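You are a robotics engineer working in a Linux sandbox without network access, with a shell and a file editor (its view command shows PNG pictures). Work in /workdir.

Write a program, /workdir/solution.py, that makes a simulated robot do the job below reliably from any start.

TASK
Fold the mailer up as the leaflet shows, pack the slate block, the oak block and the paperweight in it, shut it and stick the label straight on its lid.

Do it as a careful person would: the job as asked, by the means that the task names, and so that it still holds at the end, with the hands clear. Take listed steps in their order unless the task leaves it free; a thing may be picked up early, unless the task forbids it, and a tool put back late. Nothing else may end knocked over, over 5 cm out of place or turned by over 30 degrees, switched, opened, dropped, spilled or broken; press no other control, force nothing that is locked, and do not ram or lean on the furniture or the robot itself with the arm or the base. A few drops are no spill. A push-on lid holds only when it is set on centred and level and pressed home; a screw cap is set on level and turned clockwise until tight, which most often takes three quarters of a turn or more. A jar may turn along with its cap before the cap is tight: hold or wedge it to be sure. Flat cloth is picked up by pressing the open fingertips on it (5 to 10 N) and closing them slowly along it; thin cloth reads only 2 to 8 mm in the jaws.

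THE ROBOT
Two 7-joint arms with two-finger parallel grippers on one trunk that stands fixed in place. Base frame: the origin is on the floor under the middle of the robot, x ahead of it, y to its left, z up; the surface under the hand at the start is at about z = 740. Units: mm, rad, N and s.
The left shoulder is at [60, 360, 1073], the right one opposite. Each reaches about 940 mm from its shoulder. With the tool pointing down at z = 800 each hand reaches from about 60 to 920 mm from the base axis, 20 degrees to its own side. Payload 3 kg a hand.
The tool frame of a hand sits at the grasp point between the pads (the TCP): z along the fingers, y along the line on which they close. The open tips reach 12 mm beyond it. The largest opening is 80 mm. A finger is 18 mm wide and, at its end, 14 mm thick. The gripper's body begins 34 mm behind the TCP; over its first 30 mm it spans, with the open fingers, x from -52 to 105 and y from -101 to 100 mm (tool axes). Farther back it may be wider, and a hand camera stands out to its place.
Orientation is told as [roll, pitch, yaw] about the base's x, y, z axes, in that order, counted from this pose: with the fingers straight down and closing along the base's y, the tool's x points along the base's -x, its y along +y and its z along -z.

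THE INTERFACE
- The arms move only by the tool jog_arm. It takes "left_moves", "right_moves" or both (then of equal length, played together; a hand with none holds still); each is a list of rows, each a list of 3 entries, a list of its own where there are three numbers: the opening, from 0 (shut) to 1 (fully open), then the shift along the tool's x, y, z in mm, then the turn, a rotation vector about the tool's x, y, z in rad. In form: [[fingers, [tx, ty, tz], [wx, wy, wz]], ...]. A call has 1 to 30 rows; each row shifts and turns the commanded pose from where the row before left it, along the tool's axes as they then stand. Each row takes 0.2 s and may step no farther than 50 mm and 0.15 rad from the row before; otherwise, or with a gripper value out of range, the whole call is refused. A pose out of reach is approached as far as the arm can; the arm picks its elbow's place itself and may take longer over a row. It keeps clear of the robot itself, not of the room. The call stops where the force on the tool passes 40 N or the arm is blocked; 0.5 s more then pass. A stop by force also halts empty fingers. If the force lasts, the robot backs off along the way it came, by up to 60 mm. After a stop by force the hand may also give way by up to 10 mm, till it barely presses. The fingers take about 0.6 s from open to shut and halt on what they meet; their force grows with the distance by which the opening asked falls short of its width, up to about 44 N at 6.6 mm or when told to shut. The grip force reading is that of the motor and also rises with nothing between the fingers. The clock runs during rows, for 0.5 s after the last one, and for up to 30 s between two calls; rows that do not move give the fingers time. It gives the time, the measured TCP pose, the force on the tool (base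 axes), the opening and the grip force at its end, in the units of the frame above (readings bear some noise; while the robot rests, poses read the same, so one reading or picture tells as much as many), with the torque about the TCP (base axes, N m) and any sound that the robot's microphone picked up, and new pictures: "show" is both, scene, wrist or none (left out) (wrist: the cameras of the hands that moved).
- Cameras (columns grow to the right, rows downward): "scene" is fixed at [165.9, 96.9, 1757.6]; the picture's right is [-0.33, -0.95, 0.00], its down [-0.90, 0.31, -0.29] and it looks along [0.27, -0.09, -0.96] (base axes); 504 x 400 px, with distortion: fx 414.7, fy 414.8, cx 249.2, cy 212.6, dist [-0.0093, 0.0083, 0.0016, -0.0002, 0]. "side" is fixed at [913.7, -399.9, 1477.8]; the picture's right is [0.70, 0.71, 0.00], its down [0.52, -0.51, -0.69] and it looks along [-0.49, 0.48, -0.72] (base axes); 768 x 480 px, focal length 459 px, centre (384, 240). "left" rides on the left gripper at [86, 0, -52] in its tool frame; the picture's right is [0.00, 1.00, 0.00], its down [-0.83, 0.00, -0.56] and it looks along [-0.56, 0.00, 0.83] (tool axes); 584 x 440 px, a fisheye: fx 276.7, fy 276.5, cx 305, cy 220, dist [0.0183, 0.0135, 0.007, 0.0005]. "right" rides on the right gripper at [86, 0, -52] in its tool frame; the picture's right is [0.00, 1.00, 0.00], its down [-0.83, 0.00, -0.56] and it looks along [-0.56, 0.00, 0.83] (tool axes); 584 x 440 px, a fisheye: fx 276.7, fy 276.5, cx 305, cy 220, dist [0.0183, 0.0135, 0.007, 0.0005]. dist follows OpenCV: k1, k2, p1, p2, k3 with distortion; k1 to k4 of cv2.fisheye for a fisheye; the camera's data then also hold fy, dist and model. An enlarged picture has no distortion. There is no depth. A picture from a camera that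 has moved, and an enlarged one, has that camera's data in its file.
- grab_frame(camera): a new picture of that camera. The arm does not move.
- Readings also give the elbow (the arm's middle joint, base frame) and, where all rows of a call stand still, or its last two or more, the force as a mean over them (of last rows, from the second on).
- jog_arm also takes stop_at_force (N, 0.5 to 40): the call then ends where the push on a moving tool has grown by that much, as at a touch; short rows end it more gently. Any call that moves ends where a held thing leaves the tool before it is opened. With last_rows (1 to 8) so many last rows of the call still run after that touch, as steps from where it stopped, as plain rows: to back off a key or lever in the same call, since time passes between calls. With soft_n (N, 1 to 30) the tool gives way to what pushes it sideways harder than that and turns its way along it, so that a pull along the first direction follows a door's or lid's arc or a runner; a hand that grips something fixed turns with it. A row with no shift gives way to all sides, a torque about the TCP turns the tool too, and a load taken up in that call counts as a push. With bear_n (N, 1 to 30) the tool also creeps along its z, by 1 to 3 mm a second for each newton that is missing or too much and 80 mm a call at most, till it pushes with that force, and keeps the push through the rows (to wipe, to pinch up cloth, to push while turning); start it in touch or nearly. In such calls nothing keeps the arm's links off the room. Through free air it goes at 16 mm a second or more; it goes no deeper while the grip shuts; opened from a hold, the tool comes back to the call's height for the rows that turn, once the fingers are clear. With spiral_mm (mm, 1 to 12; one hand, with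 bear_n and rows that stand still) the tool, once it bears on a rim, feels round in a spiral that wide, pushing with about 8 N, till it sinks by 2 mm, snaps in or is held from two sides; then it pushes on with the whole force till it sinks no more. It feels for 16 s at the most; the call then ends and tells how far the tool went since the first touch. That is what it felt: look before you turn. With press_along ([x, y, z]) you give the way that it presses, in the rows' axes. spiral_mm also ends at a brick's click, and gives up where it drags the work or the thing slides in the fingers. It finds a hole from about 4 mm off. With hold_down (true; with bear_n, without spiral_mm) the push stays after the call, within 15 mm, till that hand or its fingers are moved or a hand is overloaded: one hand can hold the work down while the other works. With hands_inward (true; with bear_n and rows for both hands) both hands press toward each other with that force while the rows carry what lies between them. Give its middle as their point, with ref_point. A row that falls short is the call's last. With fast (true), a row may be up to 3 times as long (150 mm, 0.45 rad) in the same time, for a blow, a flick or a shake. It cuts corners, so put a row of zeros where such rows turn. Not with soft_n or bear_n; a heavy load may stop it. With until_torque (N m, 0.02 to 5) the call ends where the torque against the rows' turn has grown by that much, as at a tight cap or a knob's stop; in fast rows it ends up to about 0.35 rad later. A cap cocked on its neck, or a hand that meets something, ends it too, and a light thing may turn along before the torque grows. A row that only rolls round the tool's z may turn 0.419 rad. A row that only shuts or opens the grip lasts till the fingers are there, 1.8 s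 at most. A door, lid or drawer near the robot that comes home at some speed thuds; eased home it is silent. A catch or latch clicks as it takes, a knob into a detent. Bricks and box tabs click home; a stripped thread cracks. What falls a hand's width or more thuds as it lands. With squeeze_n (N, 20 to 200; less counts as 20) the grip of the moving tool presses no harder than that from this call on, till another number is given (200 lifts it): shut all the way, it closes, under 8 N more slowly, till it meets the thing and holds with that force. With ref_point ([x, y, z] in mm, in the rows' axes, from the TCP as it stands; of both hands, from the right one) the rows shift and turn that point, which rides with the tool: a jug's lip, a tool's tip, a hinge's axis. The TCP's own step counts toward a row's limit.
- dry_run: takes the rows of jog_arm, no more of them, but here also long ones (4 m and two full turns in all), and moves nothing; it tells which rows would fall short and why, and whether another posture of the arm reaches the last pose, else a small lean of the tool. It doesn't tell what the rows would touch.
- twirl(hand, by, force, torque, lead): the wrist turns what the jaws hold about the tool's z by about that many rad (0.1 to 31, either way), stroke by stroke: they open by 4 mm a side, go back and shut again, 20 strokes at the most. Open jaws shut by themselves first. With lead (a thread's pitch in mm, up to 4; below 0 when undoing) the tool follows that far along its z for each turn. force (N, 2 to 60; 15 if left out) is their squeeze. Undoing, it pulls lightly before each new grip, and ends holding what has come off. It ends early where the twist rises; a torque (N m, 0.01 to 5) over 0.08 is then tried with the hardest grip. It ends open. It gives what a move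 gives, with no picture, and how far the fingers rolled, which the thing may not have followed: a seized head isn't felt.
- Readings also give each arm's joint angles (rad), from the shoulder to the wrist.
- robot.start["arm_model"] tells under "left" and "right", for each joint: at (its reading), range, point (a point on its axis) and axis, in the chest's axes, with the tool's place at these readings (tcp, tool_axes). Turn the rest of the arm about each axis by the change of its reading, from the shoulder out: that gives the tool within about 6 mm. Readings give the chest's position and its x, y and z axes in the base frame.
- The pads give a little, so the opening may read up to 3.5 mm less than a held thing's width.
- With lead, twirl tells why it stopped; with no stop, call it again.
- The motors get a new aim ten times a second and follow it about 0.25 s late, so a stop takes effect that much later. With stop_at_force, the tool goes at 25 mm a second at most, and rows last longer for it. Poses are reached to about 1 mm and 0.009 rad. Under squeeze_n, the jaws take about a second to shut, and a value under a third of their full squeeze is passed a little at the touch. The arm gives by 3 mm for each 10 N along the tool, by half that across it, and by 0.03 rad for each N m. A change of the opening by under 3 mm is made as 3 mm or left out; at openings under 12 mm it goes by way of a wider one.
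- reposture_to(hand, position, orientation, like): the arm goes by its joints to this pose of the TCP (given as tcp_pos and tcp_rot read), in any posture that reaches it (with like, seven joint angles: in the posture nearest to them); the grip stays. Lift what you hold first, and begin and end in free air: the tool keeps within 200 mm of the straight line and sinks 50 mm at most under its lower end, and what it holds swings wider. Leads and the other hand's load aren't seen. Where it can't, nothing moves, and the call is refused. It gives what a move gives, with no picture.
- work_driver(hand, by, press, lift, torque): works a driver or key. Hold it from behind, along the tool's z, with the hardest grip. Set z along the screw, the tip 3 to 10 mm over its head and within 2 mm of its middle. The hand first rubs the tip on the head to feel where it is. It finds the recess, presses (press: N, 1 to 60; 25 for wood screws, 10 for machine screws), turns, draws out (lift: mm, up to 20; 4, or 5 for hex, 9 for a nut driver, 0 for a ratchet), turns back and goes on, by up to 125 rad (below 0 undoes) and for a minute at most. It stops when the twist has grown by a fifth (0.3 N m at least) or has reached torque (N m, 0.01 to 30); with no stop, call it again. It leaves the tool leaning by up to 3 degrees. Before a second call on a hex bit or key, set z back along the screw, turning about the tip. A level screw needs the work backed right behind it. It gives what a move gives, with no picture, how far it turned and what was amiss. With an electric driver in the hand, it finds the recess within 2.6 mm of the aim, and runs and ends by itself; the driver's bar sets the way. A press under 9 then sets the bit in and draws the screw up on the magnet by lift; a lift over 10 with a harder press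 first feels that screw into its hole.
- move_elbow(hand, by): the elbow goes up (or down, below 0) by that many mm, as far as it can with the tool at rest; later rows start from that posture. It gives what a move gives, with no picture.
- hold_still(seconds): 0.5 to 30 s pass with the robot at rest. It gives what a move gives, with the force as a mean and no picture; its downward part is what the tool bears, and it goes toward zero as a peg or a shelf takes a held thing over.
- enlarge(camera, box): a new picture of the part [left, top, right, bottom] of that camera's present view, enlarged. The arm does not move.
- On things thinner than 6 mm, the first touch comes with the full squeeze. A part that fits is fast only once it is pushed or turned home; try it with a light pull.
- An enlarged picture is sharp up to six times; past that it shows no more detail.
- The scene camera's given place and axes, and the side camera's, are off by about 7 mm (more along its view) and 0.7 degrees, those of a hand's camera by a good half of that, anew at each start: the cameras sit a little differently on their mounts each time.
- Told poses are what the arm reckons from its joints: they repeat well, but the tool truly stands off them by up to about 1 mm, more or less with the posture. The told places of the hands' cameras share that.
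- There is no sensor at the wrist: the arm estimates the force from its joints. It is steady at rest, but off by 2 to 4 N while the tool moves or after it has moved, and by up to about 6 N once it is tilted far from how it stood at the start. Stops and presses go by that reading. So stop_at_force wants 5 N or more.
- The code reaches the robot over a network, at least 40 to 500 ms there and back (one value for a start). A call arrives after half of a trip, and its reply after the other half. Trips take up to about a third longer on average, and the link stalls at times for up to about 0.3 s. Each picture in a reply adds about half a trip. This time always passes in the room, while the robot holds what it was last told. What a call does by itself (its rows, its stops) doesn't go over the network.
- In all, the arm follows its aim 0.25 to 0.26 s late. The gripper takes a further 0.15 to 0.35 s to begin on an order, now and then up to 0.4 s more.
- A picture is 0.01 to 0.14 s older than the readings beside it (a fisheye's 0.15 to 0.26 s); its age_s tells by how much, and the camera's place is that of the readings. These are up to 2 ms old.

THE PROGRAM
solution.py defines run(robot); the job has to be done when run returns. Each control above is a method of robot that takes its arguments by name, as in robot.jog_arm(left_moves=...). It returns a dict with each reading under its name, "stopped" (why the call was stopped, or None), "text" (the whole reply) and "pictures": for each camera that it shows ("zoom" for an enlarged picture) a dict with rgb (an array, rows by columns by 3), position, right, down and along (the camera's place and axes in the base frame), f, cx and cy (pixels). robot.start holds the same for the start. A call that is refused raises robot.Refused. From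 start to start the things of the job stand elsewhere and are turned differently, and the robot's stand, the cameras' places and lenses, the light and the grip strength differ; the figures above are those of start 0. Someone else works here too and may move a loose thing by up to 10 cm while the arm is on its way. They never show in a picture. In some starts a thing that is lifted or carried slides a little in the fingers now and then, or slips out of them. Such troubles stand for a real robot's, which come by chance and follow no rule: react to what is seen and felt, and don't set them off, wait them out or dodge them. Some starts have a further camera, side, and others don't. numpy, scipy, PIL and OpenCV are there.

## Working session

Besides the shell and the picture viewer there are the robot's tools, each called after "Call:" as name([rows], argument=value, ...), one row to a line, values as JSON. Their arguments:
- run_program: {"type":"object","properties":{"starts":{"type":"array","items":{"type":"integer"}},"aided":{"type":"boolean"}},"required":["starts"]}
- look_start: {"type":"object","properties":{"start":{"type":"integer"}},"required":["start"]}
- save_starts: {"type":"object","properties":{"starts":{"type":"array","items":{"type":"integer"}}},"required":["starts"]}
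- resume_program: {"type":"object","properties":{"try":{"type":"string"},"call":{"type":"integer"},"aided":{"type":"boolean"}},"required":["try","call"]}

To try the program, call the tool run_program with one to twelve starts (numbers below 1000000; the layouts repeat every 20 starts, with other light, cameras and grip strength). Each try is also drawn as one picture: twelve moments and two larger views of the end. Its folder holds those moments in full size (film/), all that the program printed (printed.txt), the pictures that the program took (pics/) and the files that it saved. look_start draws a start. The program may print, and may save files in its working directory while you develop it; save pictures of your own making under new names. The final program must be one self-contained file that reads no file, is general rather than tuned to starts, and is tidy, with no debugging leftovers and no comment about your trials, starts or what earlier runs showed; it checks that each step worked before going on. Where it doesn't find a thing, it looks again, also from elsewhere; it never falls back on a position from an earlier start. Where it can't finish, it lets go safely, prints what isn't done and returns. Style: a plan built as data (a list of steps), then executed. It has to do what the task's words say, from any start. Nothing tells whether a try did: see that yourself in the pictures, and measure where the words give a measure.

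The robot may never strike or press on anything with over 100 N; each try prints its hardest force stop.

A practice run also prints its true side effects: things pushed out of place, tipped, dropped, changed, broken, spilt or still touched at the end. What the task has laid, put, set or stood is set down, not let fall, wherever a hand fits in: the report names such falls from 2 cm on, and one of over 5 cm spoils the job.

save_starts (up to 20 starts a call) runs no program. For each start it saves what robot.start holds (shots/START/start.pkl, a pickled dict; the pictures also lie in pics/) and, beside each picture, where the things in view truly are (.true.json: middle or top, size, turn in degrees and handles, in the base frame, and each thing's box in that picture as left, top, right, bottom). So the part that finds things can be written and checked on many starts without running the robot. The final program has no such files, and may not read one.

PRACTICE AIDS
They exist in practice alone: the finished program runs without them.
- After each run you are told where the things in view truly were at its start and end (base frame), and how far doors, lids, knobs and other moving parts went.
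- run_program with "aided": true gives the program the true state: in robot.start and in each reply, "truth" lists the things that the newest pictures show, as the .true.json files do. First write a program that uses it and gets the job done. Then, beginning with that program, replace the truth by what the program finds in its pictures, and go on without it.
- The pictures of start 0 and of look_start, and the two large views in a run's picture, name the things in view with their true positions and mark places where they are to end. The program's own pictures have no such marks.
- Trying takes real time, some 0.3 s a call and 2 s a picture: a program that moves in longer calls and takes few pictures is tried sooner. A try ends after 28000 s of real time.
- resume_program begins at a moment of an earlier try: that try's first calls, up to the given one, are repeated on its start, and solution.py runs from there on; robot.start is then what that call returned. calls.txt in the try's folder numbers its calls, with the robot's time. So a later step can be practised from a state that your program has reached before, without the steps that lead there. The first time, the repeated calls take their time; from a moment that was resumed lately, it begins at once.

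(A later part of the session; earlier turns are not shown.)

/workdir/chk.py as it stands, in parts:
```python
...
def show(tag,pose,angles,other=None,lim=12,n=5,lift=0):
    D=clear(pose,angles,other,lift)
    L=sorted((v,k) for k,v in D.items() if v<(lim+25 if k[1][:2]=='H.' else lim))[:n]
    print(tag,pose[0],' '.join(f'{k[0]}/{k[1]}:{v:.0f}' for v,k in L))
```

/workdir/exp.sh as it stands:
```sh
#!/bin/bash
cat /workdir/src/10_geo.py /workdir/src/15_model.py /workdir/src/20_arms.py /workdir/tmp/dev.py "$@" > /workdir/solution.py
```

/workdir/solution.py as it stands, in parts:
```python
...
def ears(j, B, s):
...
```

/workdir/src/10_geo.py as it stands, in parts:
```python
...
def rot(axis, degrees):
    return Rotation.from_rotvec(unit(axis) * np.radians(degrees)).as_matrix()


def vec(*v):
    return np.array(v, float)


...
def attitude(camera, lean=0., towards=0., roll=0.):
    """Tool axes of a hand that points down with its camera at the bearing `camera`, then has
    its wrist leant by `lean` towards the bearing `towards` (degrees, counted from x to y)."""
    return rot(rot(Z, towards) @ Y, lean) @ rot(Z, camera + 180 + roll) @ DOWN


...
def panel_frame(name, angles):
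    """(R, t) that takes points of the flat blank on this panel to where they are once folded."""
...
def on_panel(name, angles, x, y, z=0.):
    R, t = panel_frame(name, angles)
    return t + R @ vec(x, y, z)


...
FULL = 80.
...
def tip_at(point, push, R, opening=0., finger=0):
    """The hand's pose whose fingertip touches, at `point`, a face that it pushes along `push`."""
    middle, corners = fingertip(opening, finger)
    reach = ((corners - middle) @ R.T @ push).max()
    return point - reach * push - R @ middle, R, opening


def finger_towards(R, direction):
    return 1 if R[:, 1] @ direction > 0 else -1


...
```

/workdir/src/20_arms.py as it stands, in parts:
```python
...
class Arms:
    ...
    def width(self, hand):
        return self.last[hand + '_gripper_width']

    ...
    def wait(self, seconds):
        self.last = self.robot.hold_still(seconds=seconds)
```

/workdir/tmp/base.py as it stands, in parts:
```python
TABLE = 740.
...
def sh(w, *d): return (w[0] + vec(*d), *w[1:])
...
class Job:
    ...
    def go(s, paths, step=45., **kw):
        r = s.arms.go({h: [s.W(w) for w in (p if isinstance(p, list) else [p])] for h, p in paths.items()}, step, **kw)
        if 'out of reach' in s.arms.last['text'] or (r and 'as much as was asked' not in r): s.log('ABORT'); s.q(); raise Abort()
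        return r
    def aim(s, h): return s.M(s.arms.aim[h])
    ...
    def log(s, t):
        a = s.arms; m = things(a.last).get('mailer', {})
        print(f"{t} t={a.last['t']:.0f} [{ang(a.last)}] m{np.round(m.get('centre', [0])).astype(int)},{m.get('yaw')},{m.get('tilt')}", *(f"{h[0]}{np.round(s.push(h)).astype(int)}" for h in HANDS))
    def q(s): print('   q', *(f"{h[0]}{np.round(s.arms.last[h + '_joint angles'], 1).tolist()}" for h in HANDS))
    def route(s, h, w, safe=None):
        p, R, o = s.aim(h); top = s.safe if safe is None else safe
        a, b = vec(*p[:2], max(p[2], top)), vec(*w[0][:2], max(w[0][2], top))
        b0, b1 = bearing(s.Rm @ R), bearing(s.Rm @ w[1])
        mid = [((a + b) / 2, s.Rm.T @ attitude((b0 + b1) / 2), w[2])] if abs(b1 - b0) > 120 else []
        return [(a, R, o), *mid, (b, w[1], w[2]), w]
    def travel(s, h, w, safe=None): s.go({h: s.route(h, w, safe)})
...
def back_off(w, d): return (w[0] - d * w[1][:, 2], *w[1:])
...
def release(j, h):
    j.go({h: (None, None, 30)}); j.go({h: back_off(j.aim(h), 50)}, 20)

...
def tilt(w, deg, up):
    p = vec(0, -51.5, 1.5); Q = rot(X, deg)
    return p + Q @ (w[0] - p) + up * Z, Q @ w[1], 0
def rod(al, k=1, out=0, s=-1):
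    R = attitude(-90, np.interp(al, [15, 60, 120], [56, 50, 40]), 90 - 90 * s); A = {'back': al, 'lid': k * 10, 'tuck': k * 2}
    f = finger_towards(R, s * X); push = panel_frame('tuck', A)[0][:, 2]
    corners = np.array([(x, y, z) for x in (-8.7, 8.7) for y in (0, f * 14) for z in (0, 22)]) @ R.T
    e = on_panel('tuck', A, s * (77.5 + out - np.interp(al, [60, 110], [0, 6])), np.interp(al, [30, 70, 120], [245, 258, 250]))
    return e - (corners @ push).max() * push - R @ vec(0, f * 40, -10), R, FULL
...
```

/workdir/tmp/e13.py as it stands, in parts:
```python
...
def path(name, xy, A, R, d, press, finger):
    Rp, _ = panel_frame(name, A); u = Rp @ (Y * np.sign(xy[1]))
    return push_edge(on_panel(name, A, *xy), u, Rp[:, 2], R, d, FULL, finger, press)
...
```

```bash
cd /workdir; cat > tmp/ears.py <<'E'
def ear_pose(s, x, y, opening, z=18, lean=54, yaw=0):
    b = 90 - 90 * s + s * yaw; R = attitude(b + 180, lean, b)
    return vec(s * x, y, z) - 12 * R[:, 2], R, opening
def hook(s, side, b, r, opening, yaw=0):
    """Open jaws: the outer finger's pad pushes the ear. Shut jaws: their tip does."""
    R = ear_pose(s, 0, 0, 0, yaw=yaw)[1]; c, n = np.cos(np.radians(b)), np.sin(np.radians(b))
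    point = vec(s * (90 + r * c + 1.5 * n), side * (52 - r * n + 1.5 * c), 18)
    return tip_at(point, vec(-s * n, -side * c, 0), R, opening, finger_towards(R, side * Y) if opening else 0)
E
cat > tmp/d4.py <<'E'
import sys; sys.path.insert(0,'/workdir')
from chk import *
exec(open('tmp/ears.py').read())
A={'front':82,'back':72}
show('entry',ear_pose(1,118,52,44,yaw=15),A,n=7,lim=16)
show('entry',ear_pose(1,118,52,44,yaw=0),A,n=7,lim=16)
A['back']=90
for b,r in ((0,26),(30,28),(50,32),(70,35),(90,34),(98,34)):
    show(f'back {b}',hook(1,1,b,r,30,np.interp(b,[30,90],[0,22])),{**A,('back ear',1):b},n=7)
A['back']=78; A['back ear',1]=45
for b,r in ((0,26),(30,28),(50,30),(70,32),(90,30),(98,30)):
    show(f'front {b}',hook(1,-1,b,r,0),{**A,('front ear',1):b},n=7)
for x,o,b in ((145,70,42),(120,70,42),(112,60,50),(100,30,80),(85,20,105),(72,20,125),(72,52,155),(69,56,160)):
    show(f'push {x} {o} {b}',ear_pose(1,x,0,o),{**A,('back ear',1):b,('front ear',1):b},n=8)
E
python3 tmp/d4.py; grep -n "" runs/040_start8/calls.txt | sed -n '66,80p'
```

```text
entry [127.4  54.5  25.1] f-1/outer+:6 bb/inner+:7 f+1/back ear+:8 bb/table:9 body/back ear+:10 f+1/table:11 f-1/table:11
entry [127.7  52.   25.1] bb/inner+:4 f+1/back ear+:6 f-1/outer+:6 bb/table:9 f+1/table:11 f-1/table:11 body/front ear+:12
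back 0 [125.7  38.5  25.1] cam/wing+:-1 f+1/back ear+:0 strut/wing+:4 bb/inner+:4 f+1/outer+:6 f-1/outer+:7 bb/table:9
back 30 [129.   24.8  25.1] f+1/back ear+:1 bb/inner+:5 f+1/outer+:6 f-1/outer+:7 bb/table:9 f+1/table:11 f-1/table:11
back 50 [130.3  13.1  25.1] f+1/back ear+:1 bb/inner+:4 f+1/outer+:6 f-1/outer+:6 bb/table:9 f-1/table:11 f+1/table:11
back 70 [123.7   2.8  25.1] f+1/back ear+:0 bb/inner+:4 f+1/outer+:6 f-1/outer+:6 bb/table:9 f+1/table:11 f-1/table:11
back 90 [116.1   1.2  25.1] f+1/back ear+:1 bb/inner+:4 bb/rim+:5 f-1/outer+:6 f+1/outer+:6 bb/table:9 f+1/floor:9
back 98 [111.8   0.3  25.1] f+1/back ear+:1 bb/inner+:4 bb/rim+:4 f-1/outer+:6 f+1/outer+:6 f+1/floor:7 bb/outer+:7
front 0 [125.7 -67.5  25.1] f+1/front ear+:-9 bb/inner+:4 f+1/outer+:6 f-1/front ear+:7 bb/table:9 body/front ear+:10 f+1/table:11
front 30 [132.  -52.   25.1] f+1/front ear+:-1 bb/inner+:5 f+1/outer+:6 f-1/outer+:6 f-1/front ear+:7 bb/table:9 f+1/table:11
front 50 [130.  -38.3  25.1] f+1/front ear+:-1 bb/inner+:4 f-1/front ear+:5 f-1/outer+:6 f+1/outer+:7 bb/table:9 f+1/table:11
front 70 [121.1 -25.7  25.1] f+1/front ear+:1 f-1/front ear+:3 bb/inner+:5 f+1/outer+:7 f-1/outer+:7 bb/table:9 f+1/table:11
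front 90 [106.3 -22.   25.1] f-1/front ear+:0 f+1/front ear+:1 body/back ear+:1 bb/inner+:5 f+1/outer+:6 f-1/outer+:6 bb/rim+:8
front 98 [104.  -21.1  25.1] body/back ear+:-1 f-1/front ear+:1 f+1/front ear+:2 bb/inner+:5 bb/rim+:6 f+1/outer+:6 f-1/outer+:6
push 145 70 42 [154.7   0.   25.1] bb/inner+:5 f+1/outer+:6 f-1/outer+:6 bb/table:9 f+1/back ear+:10 f-1/front ear+:11 f+1/table:11 f-1/table:11
push 120 70 42 [129.7   0.   25.1] f+1/back ear+:0 f-1/front ear+:1 bb/inner+:4 f+1/outer+:6 f-1/outer+:6 bb/table:9 f+1/table:11 f-1/table:11
push 112 60 50 [121.7   0.   25.1] f+1/back ear+:-2 f-1/front ear+:-1 bb/inner+:4 f+1/outer+:7 f-1/outer+:7 bb/table:9 f+1/table:11 f-1/table:11
push 100 30 80 [109.7   0.   25.1] f+1/back ear+:-2 f-1/front ear+:-1 bb/inner+:4 f+1/outer+:7 f-1/outer+:7 bb/table:9 bb/rim+:11 f+1/table:11
push 85 20 105 [94.7  0.  25.1] f-1/front ear+:-1 f+1/back ear+:-1 bb/outer+:4 bb/rim+:4 f+1/floor:7 f-1/floor:7 f+1/outer+:8 f-1/outer+:8
push 72 20 125 [81.7  0.  25.1] f-1/front ear+:-1 f+1/back ear+:-0 body/wing+:5 body/back ear+:5 bb/outer+:6 body/front ear+:6 body/back:6 f+1/floor:7
push 72 52 155 [81.7  0.  25.1] f-1/front ear+:2 f+1/back ear+:3 body/wing+:5 bb/outer+:6 body/back ear+:6 body/front ear+:6 body/back:6 f+1/floor:7
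push 69 56 160 [78.7  0.  25.1] f-1/front ear+:2 f+1/back ear+:3 body/back ear+:4 body/wing+:4 body/front ear+:4 body/back:4 body/front:4 bb/outer+:5
66:66 136.5 s jog_arm
67:67 145.2 s hold_still
68:68 149.3 s jog_arm
69:69 151.0 s jog_arm
70:70 155.5 s jog_arm
71:71 159.6 s jog_arm
72:72 161.1 s jog_arm
73:73 162.4 s jog_arm
74:74 164.5 s jog_arm
75:75 169.6 s jog_arm
76:76 170.9 s jog_arm
77:77 173.2 s jog_arm
78:78 174.7 s jog_arm
79:79 176.0 s jog_arm
80:80 177.2 s jog_arm
```

```bash
cd /workdir
cat >> tmp/ears.py <<'E'
def ears(j, B, s):
    first = ear_pose(s, 118, 52, 44)
    j.travel(B, sh(first, s * 45, 0, 10), 270); j.go({B: first}, 15); j.log('at ear')
    Hb = lambda b, r: hook(s, 1, b, r, 30, np.interp(b, [30, 90], [0, 22]))
    j.go({B: [Hb(b, r) for b, r in ((0, 26), (30, 28), (50, 32), (70, 35), (92, 34))]}, 8); j.log('hooked')
    j.go({B: [Hb(65, 37), Hb(40, 38), sh(Hb(35, 38), s * 40, 0, 0)]}, 15); j.log('left')
    Hf = lambda b, r: hook(s, -1, b, r, 0)
    j.go({B: [sh(Hf(0, 26), s * 45, -20, 0), sh(Hf(0, 26), 0, -20, 0)]}, 25)
    j.go({B: [Hf(b, r) for b, r in ((0, 26), (30, 28), (50, 30), (70, 32), (90, 30))]}, 8); j.log('hooked')
    j.go({B: [Hf(65, 32), Hf(38, 34), sh(Hf(35, 34), s * 35, 0, 0)]}, 15); j.log('left')
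    j.go({B: ear_pose(s, 150, 2, 70)}, 20)
    for x, o in ((118, 70), (112, 50), (100, 30), (85, 20), (72, 20), (72, 40), (69, 56)):
        j.go({B: ear_pose(s, x, 0, o)}, 8); j.log(f'push {x} {o}')
    j.arms.wait(8); j.log('held')
    j.go({B: ear_pose(s, 72, 0, 20)}); j.go({B: ear_pose(s, 135, 0, 20)}, 15); j.log('ears done')
E
cat > tmp/e25.py <<'E'
def main(j):
    j.arms.aim['left'] = (*j.arms.aim['left'][:2], 0); j.safe = 270
    ears(j, 'right', 1); j.q()
E
./exp.sh tmp/base.py tmp/ears.py tmp/e25.py
```

```text
(no output)
```

Call:
resume_program(try="040_start8", call=74, aided=true)

```text
start 8: the program ran to its end; ended at 205 s after 18 calls; force stops 0; side effects: gift mailer front is still touched; picture: runs/041_start8/film.png
truly, at the start (base frame, mm): mailer middle [555.0, 78.0, 741.0], turned -90.0 degrees; slate block middle [777.0, -94.0, 748.0], turned -9.0 degrees; mailer inside top [559.0, 78.0, 743.0], turned -90.0 degrees; oak block middle [777.0, -162.0, 748.0], turned 4.0 degrees; paperweight middle [607.0, -241.0, 749.0], turned -11.0 degrees; label middle [692.0, 383.0, 815.0], turned -107.0 degrees; mailer left front ear middle [473.0, 191.0, 741.0], turned to -0.0 degrees (shut 90.0, open 0.0); mailer left outer wall middle [556.0, 205.0, 741.0], turned to -0.0 degrees (shut 90.0, open 0.0); mailer left wall top middle [556.0, 242.0, 741.0], turned to -0.0 degrees (shut 90.0, open 0.0); mailer left inner wall middle [557.0, 278.0, 741.0], turned to -0.0 degrees (shut 90.0, open 0.0); mailer front wall middle [471.0, 78.0, 741.0], turned to 0.0 degrees (shut 90.0, open 0.0); mailer left back ear middle [640.0, 190.0, 741.0], turned to 0.0 degrees (shut 90.0, open 0.0); mailer back wall middle [640.0,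 77.0, 741.0], turned to -0.0 degrees (shut 90.0, open 0.0); mailer right inner wall middle [554.0, -122.0, 741.0], turned to -0.0 degrees (shut 90.0, open 0.0); mailer right wall top middle [554.0, -86.0, 741.0], turned to -0.0 degrees (shut 90.0, open 0.0); mailer right outer wall middle [554.0, -49.0, 741.0], turned to -0.0 degrees (shut 90.0, open 0.0)
truly, at the end (base frame, mm): mailer middle [462.0, 70.0, 742.0], turned -90.0 degrees; slate block middle [777.0, -94.0, 748.0], turned -9.0 degrees; mailer inside top [466.0, 70.0, 743.0], turned -90.0 degrees; oak block middle [777.0, -162.0, 748.0], turned 4.0 degrees; paperweight middle [607.0, -241.0, 749.0], turned -11.0 degrees; label middle [692.0, 383.0, 815.0], turned -107.0 degrees; mailer right wall top middle [462.0, -94.0, 742.0], turned to -0.1 degrees (shut 90.0, open 0.0); mailer right outer wall middle [462.0, -57.0, 742.0], turned to 0.2 degrees (shut 90.0, open 0.0); mailer front wall middle [406.0, 70.0, 775.0], turned to 81.4 degrees (shut 90.0, open 0.0); mailer right inner wall middle [462.0, -130.0, 742.0], turned to 0.5 degrees (shut 90.0, open 0.0); mailer left front ear middle [405.0, 183.0, 774.0], turned to -0.9 degrees (shut 90.0, open 0.0); mailer right front ear middle [428.0, -19.0, 777.0], turned to 91.3 degrees (shut 90.0, open 0.0); mailer right back ear middle [508.0, -22.0, 780.0], turned to 85.4 degrees (shut 90.0, open 0.0); mailer left outer wall middle [462.0, 197.0, 742.0], turned to 0.0 degrees (shut 90.0, open 0.0); mailer left wall top middle [462.0, 234.0, 742.0], turned to -0.0 degrees (shut 90.0, open 0.0); mailer back wall middle [529.0, 70.0, 772.0], turned to 63.4 degrees (shut 90.0, open 0.0)
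truly, parts that move: mailer left front ear turns from 90 (shut) to 0 (open) degrees: -0 at the start, -1 to -0 on the way, -0.9 at the end; mailer left outer wall turns from 90 (shut) to 0 (open) degrees: -0 at the start, -0 to 0.1 on the way, 0 at the end; mailer left wall top turns from 90 (shut) to 0 (open) degrees: -0 at the start, -0 to -0 on the way, -0 at the end; mailer left inner wall turns from 90 (shut) to 0 (open) degrees: -0 at the start, -0 to -0 on the way, -0 at the end; mailer front wall turns from 90 (shut) to 0 (open) degrees: 0 at the start, 0 to 86.8 on the way, 81.4 at the end; mailer left back ear turns from 90 (shut) to 0 (open) degrees: 0 at the start, -1.2 to 0 on the way, -1.2 at the end; mailer back wall turns from 90 (shut) to 0 (open) degrees: -0 at the start, -0.2 to 109.2 on the way, 63.4 at the end; mailer right inner wall turns from 90 (shut) to 0 (open) degrees: -0 at the start, -0 to 1 on the way, 0.5 at the end
at ear t=171 [B=74 F=82] m[462  70 742],-90.0,0 l[2 2 1] r[-2 -4 -1]
hooked t=174 [B=88 F=82 rBe=86] m[461  70 742],-90.0,0 l[3 3 2] r[-4 -4  2]
left t=176 [B=77 F=82 rBe=42] m[462  70 742],-90.0,0 l[1 4 1] r[-2 -3  1]
hooked t=181 [B=74 F=81 rBe=42 rFe=85] m[463  72 742],-89.0,0 l[1 2 2] r[-3 -2  0]
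left t=183 [B=74 F=81 rBe=42 rFe=41] m[462  70 742],-90.0,0 l[1 2 2] r[-2 -3  0]
push 118 70 t=186 [B=74 F=81 rBe=42 rFe=41] m[462  70 742],-90.0,0 l[1 2 2] r[-4 -3  1]
push 112 50 t=187 [B=74 F=82 rBe=60 rFe=59] m[462  71 742],-90.0,0 l[1 2 2] r[-3 -3  1]
push 100 30 t=188 [B=74 F=82 rBe=80 rFe=79] m[462  71 742],-90.0,0 l[2 2 2] r[-4 -3  0]
push 85 20 t=190 [B=74 F=82 rBe=101 rFe=104] m[462  72 742],-89.0,0 l[3 2 2] r[-6 -1  0]
push 72 20 t=191 [B=74 F=82 rBe=121 rFe=126] m[463  72 742],-89.0,0 l[3 2 2] r[-5 -1  0]
push 72 40 t=192 [B=68 F=81 rBe=132 rFe=138] m[462  70 742],-90.0,0 l[1 2 2] r[-4 -1 -1]
push 69 56 t=193 [B=63 F=81 rBe=144 rFe=153] m[462  71 742],-90.0,0 l[3 4 1] r[-5 -2 -1]
held t=202 [B=63 F=81 rBe=144 rFe=153] m[462  71 742],-90.0,0 l[3 4 1] r[-5 -2  0]
ears done t=205 [B=63 F=81 rBe=85 rFe=91] m[462  70 742],-90.0,0 l[1 3 2] r[-2 -3  2]
   q l[1.0, 0.3, -0.3, 2.6, 1.9, 0.4, -2.7] r[-0.6, 1.0, 1.0, 2.4, 1.3, 0.1, 0.3]
```

```bash
cd /workdir
cat > tmp/flap.py <<'E'
def side_angles(s, a, rho):
    r1 = min(rho * .55, 90)
    return {('outer', s): a, ('rim', s): r1, ('inner', s): rho - r1}
def support(R, points, push): return (np.array(points, float) @ R.T @ push).max() * push
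def scoop(s, a, k=1, out=0, y=-20):
    """The outer finger's pad under the side flap's end."""
    R = attitude(-90, np.interp(a, [30, 80], [40, 22]), 90 - 90 * s); f = finger_towards(R, s * X)
    A = side_angles(s, a, 14 * k); push = panel_frame(('inner', s), A)[0][:, 2]
    e = on_panel(('inner', s), A, s * 232.5, y) + s * out * X
    return e - support(R, [(0, 0, 0), (0, 0, 18)], push) - R @ vec(0, f * 40, -6), R, FULL
def roll(s, a, rho, opening=52, y=-12, gap=0):
    """The inner finger's tip on the inner wall."""
    R = attitude(-90, np.interp(rho, [0, 90, 135], [20, 12, 0]), 90 - 90 * s); f = finger_towards(R, -s * X)
    A = side_angles(s, a, rho); push = panel_frame(('inner', s), A)[0][:, 2]
    if rho < 20:
        e = on_panel(('inner', s), A, s * 232.5, y); depth = 22
        return e - support(R, [(0, 0, 0), (0, -f * 5.5, depth)], push) - R @ vec(0, f * (opening / 2 + 19.5), 12 - depth) - gap * push, R, opening
    return tip_at(on_panel(('inner', s), A, s * (167.1 + np.interp(rho, [20, 90, 135], [43, 47, 56])), y) - gap * push, push, R, opening, f)
def straddle(s, opening, z=26, y=-12):
    return vec(s * (95.5 - opening / 2), y, z + 12), attitude(-90), opening
E
cat > tmp/d5.py <<'E'
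import sys; sys.path.insert(0,'/workdir')
from chk import *
exec(open('tmp/flap.py').read())
def pinch(s, wall=80, lean=0, x=45, depth=20, opening=30):
    A = {'front': wall}
    R = rot(X, 90 - wall) @ attitude(90 - 90 * s, lean, 90 - 90 * s)
    return on_panel('front', A, s * x, -118.3 + depth, 1.5), R, opening
hold=pinch(-1,88,25,52,17,3)
A={'front':88,'back':80,('back ear',1):90,('front ear',1):90}
for a,k in ((10,0),(15,1),(30,1),(50,1),(80,1)): show(f'scoop {a}',scoop(1,a,k),{**A,**side_angles(1,a,14*k)},hold,n=7,lim=15)
for a,r in ((38,0),(50,6),(70,12),(90,15),(90,25),(90,45),(90,70),(90,90),(90,110),(90,130)): show(f'roll {a} {r}',roll(1,a,r),{**A,**side_angles(1,a,r)},hold,n=7,lim=15)
for o,r in ((52,135),(40,145),(28,160),(10,180)): show(f'str {o} {r}',straddle(1,o),{**A,**side_angles(1,90,r)},hold,n=7,lim=15)
E
python3 tmp/d5.py
```

```text
scoop 10 [196.1 -20.   45.3] f-1/inner+:-0 f-1/table:1 body/table:6
scoop 15 [187.7 -20.   73. ] f-1/inner+:-0
scoop 30 [170.3 -20.  104.6] f-1/inner+:-0
scoop 50 [135.1 -20.  132.4] f-1/inner+:0
scoop 80 [ 70.7 -20.  149.6] f-1/inner+:1
roll 38 0 [243.3 -12.   61.1] f+1/inner+:-0
roll 50 6 [217.8 -12.   87.1] f+1/inner+:-0
roll 70 12 [168.2 -12.  111.4] f+1/inner+:-0
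roll 90 15 [124.1 -12.  116.7] f+1/inner+:0
roll 90 25 [114.5 -12.  118.5] f+1/inner+:0
roll 90 45 [ 97.5 -12.  112. ] f+1/inner+:1
roll 90 70 [ 81.7 -12.   95.4] f+1/inner+:0 f-1/rim+:10 f-1/outer+:11 f-1/inner+:13 f-1/front ear+:14 body/H.bb:22 body/H.body:40
roll 90 90 [ 75.9 -12.   80.7] f+1/inner+:0 f-1/outer+:4 f-1/rim+:6 f-1/front ear+:6 f-1/inner+:12 body/H.bb:13 body/H.body:32
roll 90 110 [ 72.  -12.   66.9] f+1/inner+:1 f-1/outer+:2 f-1/rim+:4 f-1/front ear+:5 body/H.bb:7 f-1/inner+:11 f-1/back ear+:14
roll 90 130 [ 74.1 -12.   51.2] f+1/inner+:1 f-1/outer+:5 body/H.bb:5 f-1/rim+:7 f-1/front ear+:8 f-1/back ear+:12 f-1/inner+:13
str 52 135 [ 69.5 -12.   38. ] f+1/inner+:-0 body/rim+:0 body/inner+:1 f-1/outer+:1 f-1/rim+:2 body/outer+:3 f-1/front ear+:4
str 40 145 [ 75.5 -12.   38. ] f+1/inner+:0 f-1/outer+:1 body/rim+:1 body/inner+:1 f-1/rim+:2 body/outer+:3 f-1/front ear+:4
str 28 160 [ 81.5 -12.   38. ] f-1/outer+:1 body/rim+:2 f+1/inner+:2 f-1/rim+:2 body/inner+:3 body/outer+:3 f-1/front ear+:4
str 10 180 [ 90.5 -12.   38. ] f+1/inner+:-1 f-1/outer+:1 f+1/rim+:1 body/rim+:2 f-1/rim+:2 f+1/front ear+:3 body/inner+:3
```

```bash
cd /workdir; sed -i 's/y=-12/y=-4/g; s/z=26/z=29/' tmp/flap.py; cat >> tmp/flap.py <<'E'
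def flap(j, B, H, s):
    w = j.aim(H)
    j.go({B: ear_pose(s, 175, 0, 20, 90)}, 30)
    j.go({H: tilt(w, 20, 40), B: sh(scoop(s, 10, 0, 40), 0, 0, 90)}, 25); j.log('lifted')
    j.go({B: [scoop(s, 10, 0, 40), scoop(s, 10, 0)]}, 15); j.log('under')
    w2 = tilt(w, -6, 0)
    j.go({H: w2}, 10, turn=.07); j.log('down')
    j.go({B: [scoop(s, 12, .5)] + [scoop(s, a) for a in (18, 30, 45, 60, 80)]}, 12); j.log('raised')
    j.go({B: [scoop(s, 60, .6), scoop(s, 40, 0), scoop(s, 30, 0), scoop(s, 30, 0, 35), sh(scoop(s, 30, 0, 35), 0, 0, 50)]}, 20); j.log('left')
    j.go({B: [sh(roll(s, 38, 0), s * 20, 0, 50), sh(roll(s, 38, 0), s * 20, 0, 0)]}, 25)
    for a, r in ((38, 0), (50, 6), (70, 12), (90, 15), (90, 30), (90, 50), (90, 70), (90, 90), (90, 110), (90, 128)):
        j.go({B: roll(s, a, r)}, 8); j.log(f'roll {a} {r}')
    for o in (52, 42, 32, 22, 14):
        j.go({B: straddle(s, o)}, 5); j.log(f'straddle {o}')
    j.go({B: (straddle(s, 10)[0], None, 0)}, 5); j.arms.wait(1); j.log(f'shut {j.arms.width(B)}')
    j.go({B: (None, None, 40)}); j.go({B: sh(j.aim(B), 0, 0, 70)}, 15); j.log('free')
E
cat > tmp/e26.py <<'E'
def main(j):
    j.arms.aim['left'] = (*j.arms.aim['left'][:2], 0); j.safe = 270
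    flap(j, 'right', 'left', 1); j.q()
E
./exp.sh tmp/base.py tmp/ears.py tmp/flap.py tmp/e26.py; tail -1 runs/041_start8/calls.txt
```

```text
92 205.1 s jog_arm
```

Call:
resume_program(try="041_start8", call=92, aided=true)

```text
start 8: the program ran to its end; ended at 250 s after 26 calls; force stops 0; side effects: gift mailer front is still touched; picture: runs/042_start8/film.png
truly, at the start (base frame, mm): mailer middle [555.0, 78.0, 741.0], turned -90.0 degrees; slate block middle [777.0, -94.0, 748.0], turned -9.0 degrees; mailer inside top [559.0, 78.0, 743.0], turned -90.0 degrees; oak block middle [777.0, -162.0, 748.0], turned 4.0 degrees; paperweight middle [607.0, -241.0, 749.0], turned -11.0 degrees; label middle [692.0, 383.0, 815.0], turned -107.0 degrees; mailer left front ear middle [473.0, 191.0, 741.0], turned to -0.0 degrees (shut 90.0, open 0.0); mailer left outer wall middle [556.0, 205.0, 741.0], turned to -0.0 degrees (shut 90.0, open 0.0); mailer left wall top middle [556.0, 242.0, 741.0], turned to -0.0 degrees (shut 90.0, open 0.0); mailer left inner wall middle [557.0, 278.0, 741.0], turned to -0.0 degrees (shut 90.0, open 0.0); mailer front wall middle [471.0, 78.0, 741.0], turned to 0.0 degrees (shut 90.0, open 0.0); mailer left back ear middle [640.0, 190.0, 741.0], turned to 0.0 degrees (shut 90.0, open 0.0); mailer back wall middle [640.0, 77.0, 741.0], turned to -0.0 degrees (shut 90.0, open 0.0); mailer right inner wall middle [554.0, -122.0, 741.0], turned to -0.0 degrees (shut 90.0, open 0.0); mailer right wall top middle [554.0, -86.0, 741.0], turned to -0.0 degrees (shut 90.0, open 0.0); mailer right outer wall middle [554.0, -49.0, 741.0], turned to -0.0 degrees (shut 90.0, open 0.0)
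truly, at the end (base frame, mm): mailer middle [462.0, 70.0, 742.0], turned -90.0 degrees; slate block middle [777.0, -94.0, 748.0], turned -9.0 degrees; mailer inside top [466.0, 70.0, 743.0], turned -90.0 degrees; oak block middle [777.0, -162.0, 748.0], turned 4.0 degrees; paperweight middle [607.0, -241.0, 749.0], turned -11.0 degrees; label middle [692.0, 383.0, 815.0], turned -107.0 degrees; mailer right inner wall middle [462.0, -34.0, 813.0], turned to 62.0 degrees (shut 90.0, open 0.0); mailer front wall middle [409.0, 70.0, 775.0], turned to 87.1 degrees (shut 90.0, open 0.0); mailer left front ear middle [409.0, 183.0, 774.0], turned to -0.9 degrees (shut 90.0, open 0.0); mailer right wall top middle [462.0, -65.0, 798.0], turned to 44.1 degrees (shut 90.0, open 0.0); mailer right front ear middle [432.0, -20.0, 775.0], turned to 89.1 degrees (shut 90.0, open 0.0); mailer right back ear middle [506.0, -23.0, 780.0], turned to 82.0 degrees (shut 90.0, open 0.0); mailer right outer wall middle [462.0, -44.0, 768.0], turned to 51.2 degrees (shut 90.0, open 0.0); mailer right lid wing middle [562.0, -36.0, 847.0], turned to -0.0 degrees (shut 90.0, open 0.0); mailer left outer wall middle [462.0, 197.0, 742.0], turned to 0.2 degrees (shut 90.0, open 0.0); mailer back wall middle [528.0, 70.0, 772.0], turned to 65.6 degrees (shut 90.0, open 0.0)
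truly, parts that move: mailer left front ear turns from 90 (shut) to 0 (open) degrees: -0 at the start, -1 to -0 on the way, -0.9 at the end; mailer left outer wall turns from 90 (shut) to 0 (open) degrees: -0 at the start, -0 to 0.3 on the way, 0.2 at the end; mailer left wall top turns from 90 (shut) to 0 (open) degrees: -0 at the start, -0 to -0 on the way, -0 at the end; mailer left inner wall turns from 90 (shut) to 0 (open) degrees: -0 at the start, -0 to -0 on the way, -0 at the end; mailer front wall turns from 90 (shut) to 0 (open) degrees: 0 at the start, 0 to 87.5 on the way, 87.1 at the end; mailer left back ear turns from 90 (shut) to 0 (open) degrees: 0 at the start, -1.2 to 0 on the way, -1.1 at the end; mailer back wall turns from 90 (shut) to 0 (open) degrees: -0 at the start, -0 to 87.6 on the way, 65.6 at the end; mailer right inner wall turns from 90 (shut) to 0 (open) degrees: -0 at the start, -0 to 111.5 on the way, 62 at the end
lifted t=209 [B=64 F=53 rFe=91] m[460  70 773],-90.0,9 l[0 1 1] r[-3 -2  1]
under t=212 [B=64 F=53 rBe=85 rFe=91] m[460  70 773],-90.0,9 l[-1  2  2] r[-2 -3  0]
down t=214 [B=64 F=87 rBe=85 rFe=91 rI=3 rO=6 rT=3] m[462  70 742],-90.0,0 l[0 4 2] r[-2 -3  0]
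raised t=218 [B=64 F=87 rBe=85 rFe=91 rI=6 rO=80 rT=6] m[462  70 742],-90.0,0 l[1 2 0] r[-4 -3  0]
left t=221 [B=65 F=87 rFe=91 rO=36] m[462  70 742],-90.0,0 l[2 1 2] r[-3 -2  2]
roll 38 0 t=224 [B=65 F=87 rFe=91 rO=36] m[462  70 742],-90.0,0 l[2 3 3] r[-2 -3  1]
roll 50 6 t=226 [B=65 F=87 rFe=91 rI=2 rO=50 rT=2] m[462  70 742],-90.0,0 l[2 3 2] r[-2 -3 -1]
roll 70 12 t=228 [B=65 F=87 rBe=85 rFe=91 rI=4 rO=70 rT=4] m[462  70 742],-90.0,0 l[2 2 2] r[-1 -3  1]
roll 90 15 t=230 [B=65 F=87 rBe=90 rFe=91 rI=5 rO=90 rT=6] m[462  71 742],-90.0,0 l[3 3 2] r[ 0 -2  1]
roll 90 30 t=231 [B=65 F=87 rBe=90 rFe=91 rI=12 rO=90 rT=14] m[462  71 742],-90.0,0 l[4 3 1] r[-4 -4  1]
roll 90 50 t=232 [B=65 F=87 rBe=90 rFe=92 rI=12 rO=90 rT=34] m[463  71 742],-89.0,0 l[4 1 1] r[-3 -2  0]
roll 90 70 t=234 [B=65 F=87 rBe=90 rFe=92 rI=13 rO=90 rT=54] m[463  71 742],-90.0,0 l[3 1 1] r[-4 -2  0]
roll 90 90 t=235 [B=65 F=87 rBe=90 rFe=91 rI=14 rO=90 rT=72] m[463  70 742],-90.0,0 l[2 2 2] r[-1 -2 -3]
roll 90 110 t=236 [B=65 F=87 rBe=90 rFe=91 rI=35 rO=90 rT=75] m[462  70 742],-90.0,0 l[2 1 3] r[-2 -3 -1]
roll 90 128 t=237 [B=65 F=87 rBe=90 rFe=91 rI=55 rO=90 rT=74] m[462  70 742],-90.0,0 l[2 1 3] r[-1  0 -2]
straddle 52 t=238 [B=65 F=87 rBe=89 rFe=91 rI=63 rO=90 rT=74] m[462  70 742],-90.0,0 l[2 2 3] r[ 1 -1 -1]
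straddle 42 t=240 [B=65 F=87 rBe=88 rFe=91 rI=68 rO=88 rT=76] m[462  70 742],-90.0,0 l[1 2 2] r[ 1 -1  1]
straddle 32 t=241 [B=65 F=87 rBe=89 rFe=90 rI=76 rO=88 rT=77] m[462  70 742],-90.0,0 l[1 3 2] r[ 3 -2 -1]
straddle 22 t=243 [B=65 F=87 rBe=89 rFe=89 rI=87 rO=89 rT=78] m[462  70 742],-90.0,0 l[0 3 2] r[ 3 -2  0]
straddle 14 t=244 [B=65 F=87 rBe=89 rFe=89 rI=97 rO=89 rT=74] m[462  68 742],-90.0,0 l[-1  2  2] r[ 5 -2  0]
shut 8.8 t=247 [B=65 F=88 rBe=90 rFe=90 rI=112 rO=90 rT=69] m[462  69 742],-90.0,0 l[-2  2  2] r[ 3 -1  0]
free t=250 [B=66 F=87 rBe=82 rFe=89 rI=62 rO=51 rT=44] m[462  70 742],-90.0,0 l[1 2 1] r[-1 -2  1]
   q l[1.0, 0.3, -0.4, 2.6, 1.7, 0.4, -2.5] r[0.5, 0.3, 0.2, 2.3, -0.1, 0.5, 0.8]
```

```bash
cd /workdir
cut -c1-170 runs/019_start16/printed.txt | tail -32; cut -c1-170 runs/020_start16/printed.txt | tail -22
cat > tmp/e27.py <<'E'
def main(j):
    j.c = vec(458, 0, TABLE); j.Rm = rot(Z, -90); L = 'left'
    j.arms.wait(30); j.arms.wait(20); j.log('held')
    j.go({L: [rod(x, (x - 75) / 60) for x in range(130, 70, -10)] + [rod(70, 0), rod(70, 0, 70)]}, 25); j.log('back done')
    j.go({L: j.route(L, (vec(-170, 20, 150), attitude(-90, 20, 180), FULL))})
    for i in range(5):
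        j.go({L: sh(j.aim(L), 0, 0, 1)}); j.log('rest'); j.arms.wait(12)
E
./exp.sh tmp/base.py tmp/e27.py
```

```text
{'name': 'mailer', 'centre': [528.0, 27.0, 741.0], 'size': [186.0, 103.0, 3.0], 'yaw': -2.0, 'tilt': 0, 'foot_top_z': [740.0, 743.0]}
hold t=100.2 | l p[530.   96.8 758.1] e[ 1.5 -1.4 -1. ] r[0.1 0.  0.4] F[-2.2  2.5 11.5] w79.9 | r p[541.1 -78.3 789.2] e[ 0.3 -0.1 -0.2] r[0. 0. 0.] F[-0.7 -0.1  1.2] w0
130 118.3 F [-0.8  0.3 -2.5] Ft 1.4 F=118 lFe=-1 rFe=-1 [522.0, 39.0, 741.0] 0 err [-0.2  0.   0.5]
145 134.7 F [ 1.4  0.4 -4.5] Ft 3.5 F=135 lFe=-1 rFe=-1 [522.0, 39.0, 741.0] 0 err [-0.1  0.4  1.8]
155 140.4 F [  6.6   7.5 -14. ] Ft 15.6 F=140 lFe=-5 rFe=-5 [522.0, 39.0, 741.0] 0 err [-0.3 -1.4  6.2]
60 76.0 F [ 0.5 -1.1 -0.9] Ft -1.3 F=76 lFe=-1 rFe=-1 [522.0, 39.0, 742.0] 0 err [-0.3  0.6 -0.2]
165 143.9 F [ 11.2  14.7 -29.1] Ft 32.2 F=144 lFe=-11 rFe=-11 [522.0, 39.0, 741.0] 0 err [ 0.3 -2.9 12.9]
60 80.2 F [ 0.3 -0.2  0. ] Ft -0.2 F=80 lFe=-3 rFe=-3 [522.0, 39.0, 742.0] 0 err [-0.7 -0.1  0.2]
STOP stopped in row 24 (right hand): the force on the tool passed its limit at 42 N (the readings are from after the stop); the commanded pose is now the measured one
170 140.3 F [-2.3  0.4 -5.1] Ft 4.2 F=140 lFe=-10 rFe=-10 [522.0, 43.0, 741.0] 0 err [0. 0. 0.]
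STOP stopped in row 4 (right hand): the force on the tool passed its limit at 46 N (the readings are from after the stop); the commanded pose is now the measured one
175 141.9 F [ 1.1  0.3 -7.2] Ft 5.9 F=142 lFe=-13 rFe=-13 [525.0, 45.0, 741.0] 0 err [0. 0. 0.]
STOP stopped in row 4 (right hand): the force on the tool passed its limit at 50 N (the readings are from after the stop); the commanded pose is now the measured one
180 142.9 F [ 1.7  2.7 -8.5] Ft 8.4 F=143 lFe=-17 rFe=-17 [527.0, 48.0, 741.0] 0 err [0. 0. 0.]
STOP stopped in row 4 (right hand): the force on the tool passed its limit at 42 N (the readings are from after the stop); the commanded pose is now the measured one
184 146.3 F [ 0.9  0.2 -3.5] Ft 3.0 F=146 lFe=-32 rFe=-32 [527.0, 49.0, 741.0] 0 err [0. 0. 0.]
120 96.2 F [ 0.6 -0.4 -0.4] Ft -0.3 F=96 lFe=-15 rBe=1 rFe=-15 [527.0, 50.0, 742.0] 0 err [-0.1  1.8 -1.7]
60 85.5 F [ 0.6  0.  -0.3] Ft -0.0 F=86 lFe=-15 rBe=1 rFe=-15 [527.0, 50.0, 741.0] 0 err [ 0.1  2.4 -1.5]
80 55.5 F [ 0.3 -1.1  0.9] Ft -0.4 B=1 F=56 lFe=-14 rBe=1 rFe=-14 [527.0, 49.0, 742.0] 1 err [-0.   1.8 -1.8]
60 39.9 F [ 0.1 -1.3 -1.1] Ft -1.7 B=1 F=40 lFe=-9 rBe=1 rFe=-8 [527.0, 49.0, 743.0] 1 err [-0.3  2.1 -1.5]
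110 66.2 F [ 0.7 -1.1  0.4] Ft -0.8 F=66 lFe=-10 rBe=1 rFe=-10 [527.0, 49.0, 741.0] 0 err [ 0.3  2.7 -2.9]
40 28.8 F [-1.2 -0.3 -1.1] Ft -1.1 F=29 lFe=-3 rBe=1 rFe=-3 [527.0, 49.0, 742.0] 0 err [ 0.4  1.4 -1.1]
110 56.5 F [-0.9  0.9 -0.3] Ft 0.6 F=56 lFe=-9 rBe=1 rFe=-9 [528.0, 50.0, 741.0] 0 err [ 0.   2.6 -2.1]
20 13.9 F [ 1.  -0.4 -1.1] Ft -1.2 F=14 lFe=-1 rBe=1 rFe=-1 [527.0, 48.0, 741.0] 0 err [-0.   2.3 -1.5]
110 42.6 F [-1.  -0.1  0.4] Ft 0.2 F=43 lFe=-5 rBe=1 rFe=-5 [527.0, 49.0, 742.0] 0 err [-0.2  2.4 -2.3]
5 2.7 F [-0.2 -1.4 -0.9] Ft -1.0 F=3 [527.0, 48.0, 741.0] 0 err [ 0.4  2.  -1.3]
110 31.0 F [-0.4 -0.2  0.1] Ft -0.0 F=31 lFe=-3 rFe=-3 [527.0, 48.0, 742.0] 0 err [ 0.2  2.3 -2. ]
{'name': 'mailer', 'centre': [528.0, 27.0, 741.0], 'size': [186.0, 103.0, 3.0], 'yaw': -2.0, 'tilt': 0, 'foot_top_z': [740.0, 743.0]}
130 129.1 t 97.8 Ft 1.7 F=129 lFe=-1 rFe=-1 [528.0, 27.0, 741.0] 0
60 70.6 t 100.1 Ft -1.3 F=71 lFe=-1 rFe=-1 [528.0, 27.0, 741.0] 0
130 129.4 t 102.4 Ft 2.7 F=129 lFe=-1 rFe=-1 [528.0, 27.0, 741.0] 0
60 71.2 t 104.7 Ft -1.1 F=71 lFe=-1 rFe=-1 [528.0, 27.0, 741.0] 0
130 130.0 t 106.9 Ft 2.4 F=130 lFe=-1 rFe=-1 [528.0, 27.0, 741.0] 0
60 71.8 t 109.2 Ft -1.2 F=72 lFe=-1 rFe=-1 [528.0, 27.0, 741.0] 0
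130 129.5 t 111.5 Ft 2.6 F=130 lFe=-1 rFe=-1 [528.0, 27.0, 741.0] 0
held 130.0 t 142.2 Ft 2.1 F=130 lFe=-1 rFe=-1 [528.0, 26.0, 741.0] 0
60 74.2 t 144.5 Ft -0.6 F=74 lFe=-1 rFe=-1 [528.0, 26.0, 741.0] 0
130 129.4 t 146.7 Ft 2.5 F=129 lFe=-1 rFe=-1 [528.0, 26.0, 741.0] 0
held 129.5 t 177.4 Ft 2.2 F=130 lFe=-1 rFe=-1 [528.0, 26.0, 741.0] 0
60 74.2 t 179.8 Ft -0.5 F=74 lFe=-1 rFe=-1 [528.0, 26.0, 741.0] 0
held 74.2 t 200.5 Ft -0.5 F=74 lFe=-1 rFe=-1 [528.0, 26.0, 741.0] 0
95 95.3 t 201.9 Ft 1.9 F=95 lFe=-1 rFe=-1 [528.0, 26.0, 741.0] 0
held 95.3 t 232.7 Ft 1.9 F=95 lFe=-1 rFe=-1 [528.0, 26.0, 741.0] 0
60 74.2 t 234.1 Ft -1.5 F=74 lFe=-1 rFe=-1 [528.0, 26.0, 741.0] 0
```

Call:
resume_program(try="040_start8", call=67, aided=true)

```text
start 8: the program ran to its end; ended at 271 s after 14 calls; force stops 0; side effects: gift mailer right inner is still touched; picture: runs/043_start8/film.png
truly, at the start (base frame, mm): mailer middle [555.0, 78.0, 741.0], turned -90.0 degrees; slate block middle [777.0, -94.0, 748.0], turned -9.0 degrees; mailer inside top [559.0, 78.0, 743.0], turned -90.0 degrees; oak block middle [777.0, -162.0, 748.0], turned 4.0 degrees; paperweight middle [607.0, -241.0, 749.0], turned -11.0 degrees; label middle [692.0, 383.0, 815.0], turned -107.0 degrees; mailer left front ear middle [473.0, 191.0, 741.0], turned to -0.0 degrees (shut 90.0, open 0.0); mailer left outer wall middle [556.0, 205.0, 741.0], turned to -0.0 degrees (shut 90.0, open 0.0); mailer left wall top middle [556.0, 242.0, 741.0], turned to -0.0 degrees (shut 90.0, open 0.0); mailer left inner wall middle [557.0, 278.0, 741.0], turned to -0.0 degrees (shut 90.0, open 0.0); mailer front wall middle [471.0, 78.0, 741.0], turned to 0.0 degrees (shut 90.0, open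 0.0); mailer left back ear middle [640.0, 190.0, 741.0], turned to 0.0 degrees (shut 90.0, open 0.0); mailer back wall middle [640.0, 77.0, 741.0], turned to -0.0 degrees (shut 90.0, open 0.0); mailer right inner wall middle [554.0, -122.0, 741.0], turned to -0.0 degrees (shut 90.0, open 0.0); mailer right wall top middle [554.0, -86.0, 741.0], turned to -0.0 degrees (shut 90.0, open 0.0); mailer right outer wall middle [554.0, -49.0, 741.0], turned to -0.0 degrees (shut 90.0, open 0.0)
truly, at the end (base frame, mm): mailer middle [455.0, -1.0, 742.0], turned -89.0 degrees; slate block middle [777.0, -94.0, 748.0], turned -9.0 degrees; mailer inside top [459.0, -1.0, 743.0], turned -89.0 degrees; oak block middle [777.0, -162.0, 748.0], turned 4.0 degrees; paperweight middle [607.0, -241.0, 749.0], turned -11.0 degrees; label middle [692.0, 383.0, 815.0], turned -107.0 degrees; mailer right wall top middle [457.0, -165.0, 741.0], turned to -0.6 degrees (shut 90.0, open 0.0); mailer right inner wall middle [458.0, -201.0, 741.0], turned to 0.7 degrees (shut 90.0, open 0.0); mailer right outer wall middle [457.0, -128.0, 742.0], turned to -0.0 degrees (shut 90.0, open 0.0); mailer left lid wing middle [525.0, 107.0, 856.0], turned to 0.0 degrees (shut 90.0, open 0.0); mailer right back ear middle [515.0, -113.0, 773.0], turned to -1.1 degrees (shut 90.0, open 0.0); mailer right front ear middle [399.0, -115.0, 773.0], turned to -0.9 degrees (shut 90.0, open 0.0); mailer left back ear middle [511.0, 113.0, 773.0], turned to -1.1 degrees (shut 90.0, open 0.0); mailer right lid wing middle [529.0, -106.0, 856.0], turned to 0.1 degrees (shut 90.0, open 0.0); mailer left wall top middle [452.0, 163.0, 742.0], turned to 0.0 degrees (shut 90.0, open 0.0); mailer left front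 ear middle [396.0, 111.0, 773.0], turned to -0.9 degrees (shut 90.0, open 0.0)
truly, parts that move: mailer left front ear turns from 90 (shut) to 0 (open) degrees: -0 at the start, -1 to -0 on the way, -0.9 at the end; mailer left outer wall turns from 90 (shut) to 0 (open) degrees: -0 at the start, -0 to -0 on the way, 0 at the end; mailer left wall top turns from 90 (shut) to 0 (open) degrees: -0 at the start, -0 to -0 on the way, 0 at the end; mailer left inner wall turns from 90 (shut) to 0 (open) degrees: -0 at the start, -0 to -0 on the way, -0 at the end; mailer front wall turns from 90 (shut) to 0 (open) degrees: 0 at the start, 0 to 86.8 on the way, 80.4 at the end; mailer left back ear turns from 90 (shut) to 0 (open) degrees: 0 at the start, -1.2 to 0 on the way, -1.1 at the end; mailer back wall turns from 90 (shut) to 0 (open) degrees: -0 at the start, -0.2 to 109.2 on the way, 79.3 at the end; mailer right inner wall turns from 90 (shut) to 0 (open) degrees: -0 at the start, -0 to 1 on the way, 0.7 at the end
held t=197 [F=80 L=11 rBe=-3] m[455  -1 742],-89.0,0 l[1 2 0] r[  0   0 -16]
back done t=201 [B=79] m[455  -1 742],-89.0,0 l[0 2 1] r[  0   0 -17]
rest t=203 [] m[455  -1 742],-89.0,0 l[0 2 1] r[  0   0 -16]
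rest t=217 [] m[455  -1 742],-89.0,0 l[1 2 2] r[  0   0 -16]
rest t=231 [] m[455  -1 742],-89.0,0 l[0 4 1] r[  1   0 -16]
rest t=244 [] m[455  -1 742],-89.0,0 l[-1  4  1] r[  0  -1 -15]
rest t=258 [] m[455  -1 742],-89.0,0 l[-1  2  1] r[  0  -1 -16]
```

```bash
cd /workdir; sed -n '93,120p' runs/042_start8/calls.txt | tr '\n' ';'; cat > tmp/e28.py <<'E'
def tuck_grip(al, x=-45, depth=20, opening=40):
    A = {'back': al}; R = rot(X, al - 90) @ attitude(180, 0, 180)
    return on_panel('tuck', A, x, 280 - depth, 1.5), R, opening
def main(j):
    j.arms.aim['left'] = (*j.arms.aim['left'][:2], 0); j.safe = 300; H, B, s = 'left', 'right', 1
    release(j, H); j.log('released')
    w = tuck_grip(66, opening=60); w = (w[0], rot(X, 14) @ w[1], w[2])
    j.travel(H, back_off(w, 40)); j.go({H: w}, 15); j.go({H: (None, None, 0)}); j.log('tuck held')
    j.go({H: [tuck_grip(a, opening=0) for a in (75, 85)] + [sh(tuck_grip(93, opening=0), 0, 0, -1)]}, 10); j.log('upright')
    j.go({B: [sh(roll(s, 38, 0), s * 20, 0, 50), sh(roll(s, 38, 0), s * 20, 0, 0)]}, 25)
    j.go({B: [roll(s, a, r) for a, r in ((38, 0), (50, 6), (70, 12), (90, 15), (90, 30), (90, 50))]}, 10); j.log('roll 50')
    for a, r in ((90, 70), (90, 90), (90, 110), (90, 128)):
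        j.go({B: roll(s, a, r)}, 8); j.log(f'roll {a} {r}')
    for o in (52, 42, 32, 22, 14):
        j.go({B: straddle(s, o)}, 5); j.log(f'straddle {o}')
    j.go({B: (straddle(s, 10)[0], None, 0)}, 5); j.arms.wait(1); j.log(f'shut {j.arms.width(B)}')
    j.go({B: (None, None, 40)}); j.go({B: sh(j.aim(B), 0, 0, 70)}, 15); j.log('free')
E
./exp.sh tmp/base.py tmp/ears.py tmp/flap.py tmp/e28.py
```

```text
93 206.3 s jog_arm;94 209.2 s jog_arm;95 211.7 s jog_arm;96 213.8 s jog_arm;97 217.9 s jog_arm;98 221.2 s jog_arm;99 223.1 s jog_arm;100 224.4 s jog_arm;101 226.1 s jog_arm;102 228.2 s jog_arm;103 230.1 s jog_arm;104 231.2 s jog_arm;105 232.5 s jog_arm;106 233.8 s jog_arm;107 234.9 s jog_arm;108 236.0 s jog_arm;109 237.1 s jog_arm;110 238.4 s jog_arm;111 239.8 s jog_arm;112 241.2 s jog_arm;113 242.6 s jog_arm;114 244.0 s jog_arm;115 245.4 s jog_arm;116 247.1 s hold_still;117 248.3 s jog_arm;118 250.1 s jog_arm;
```

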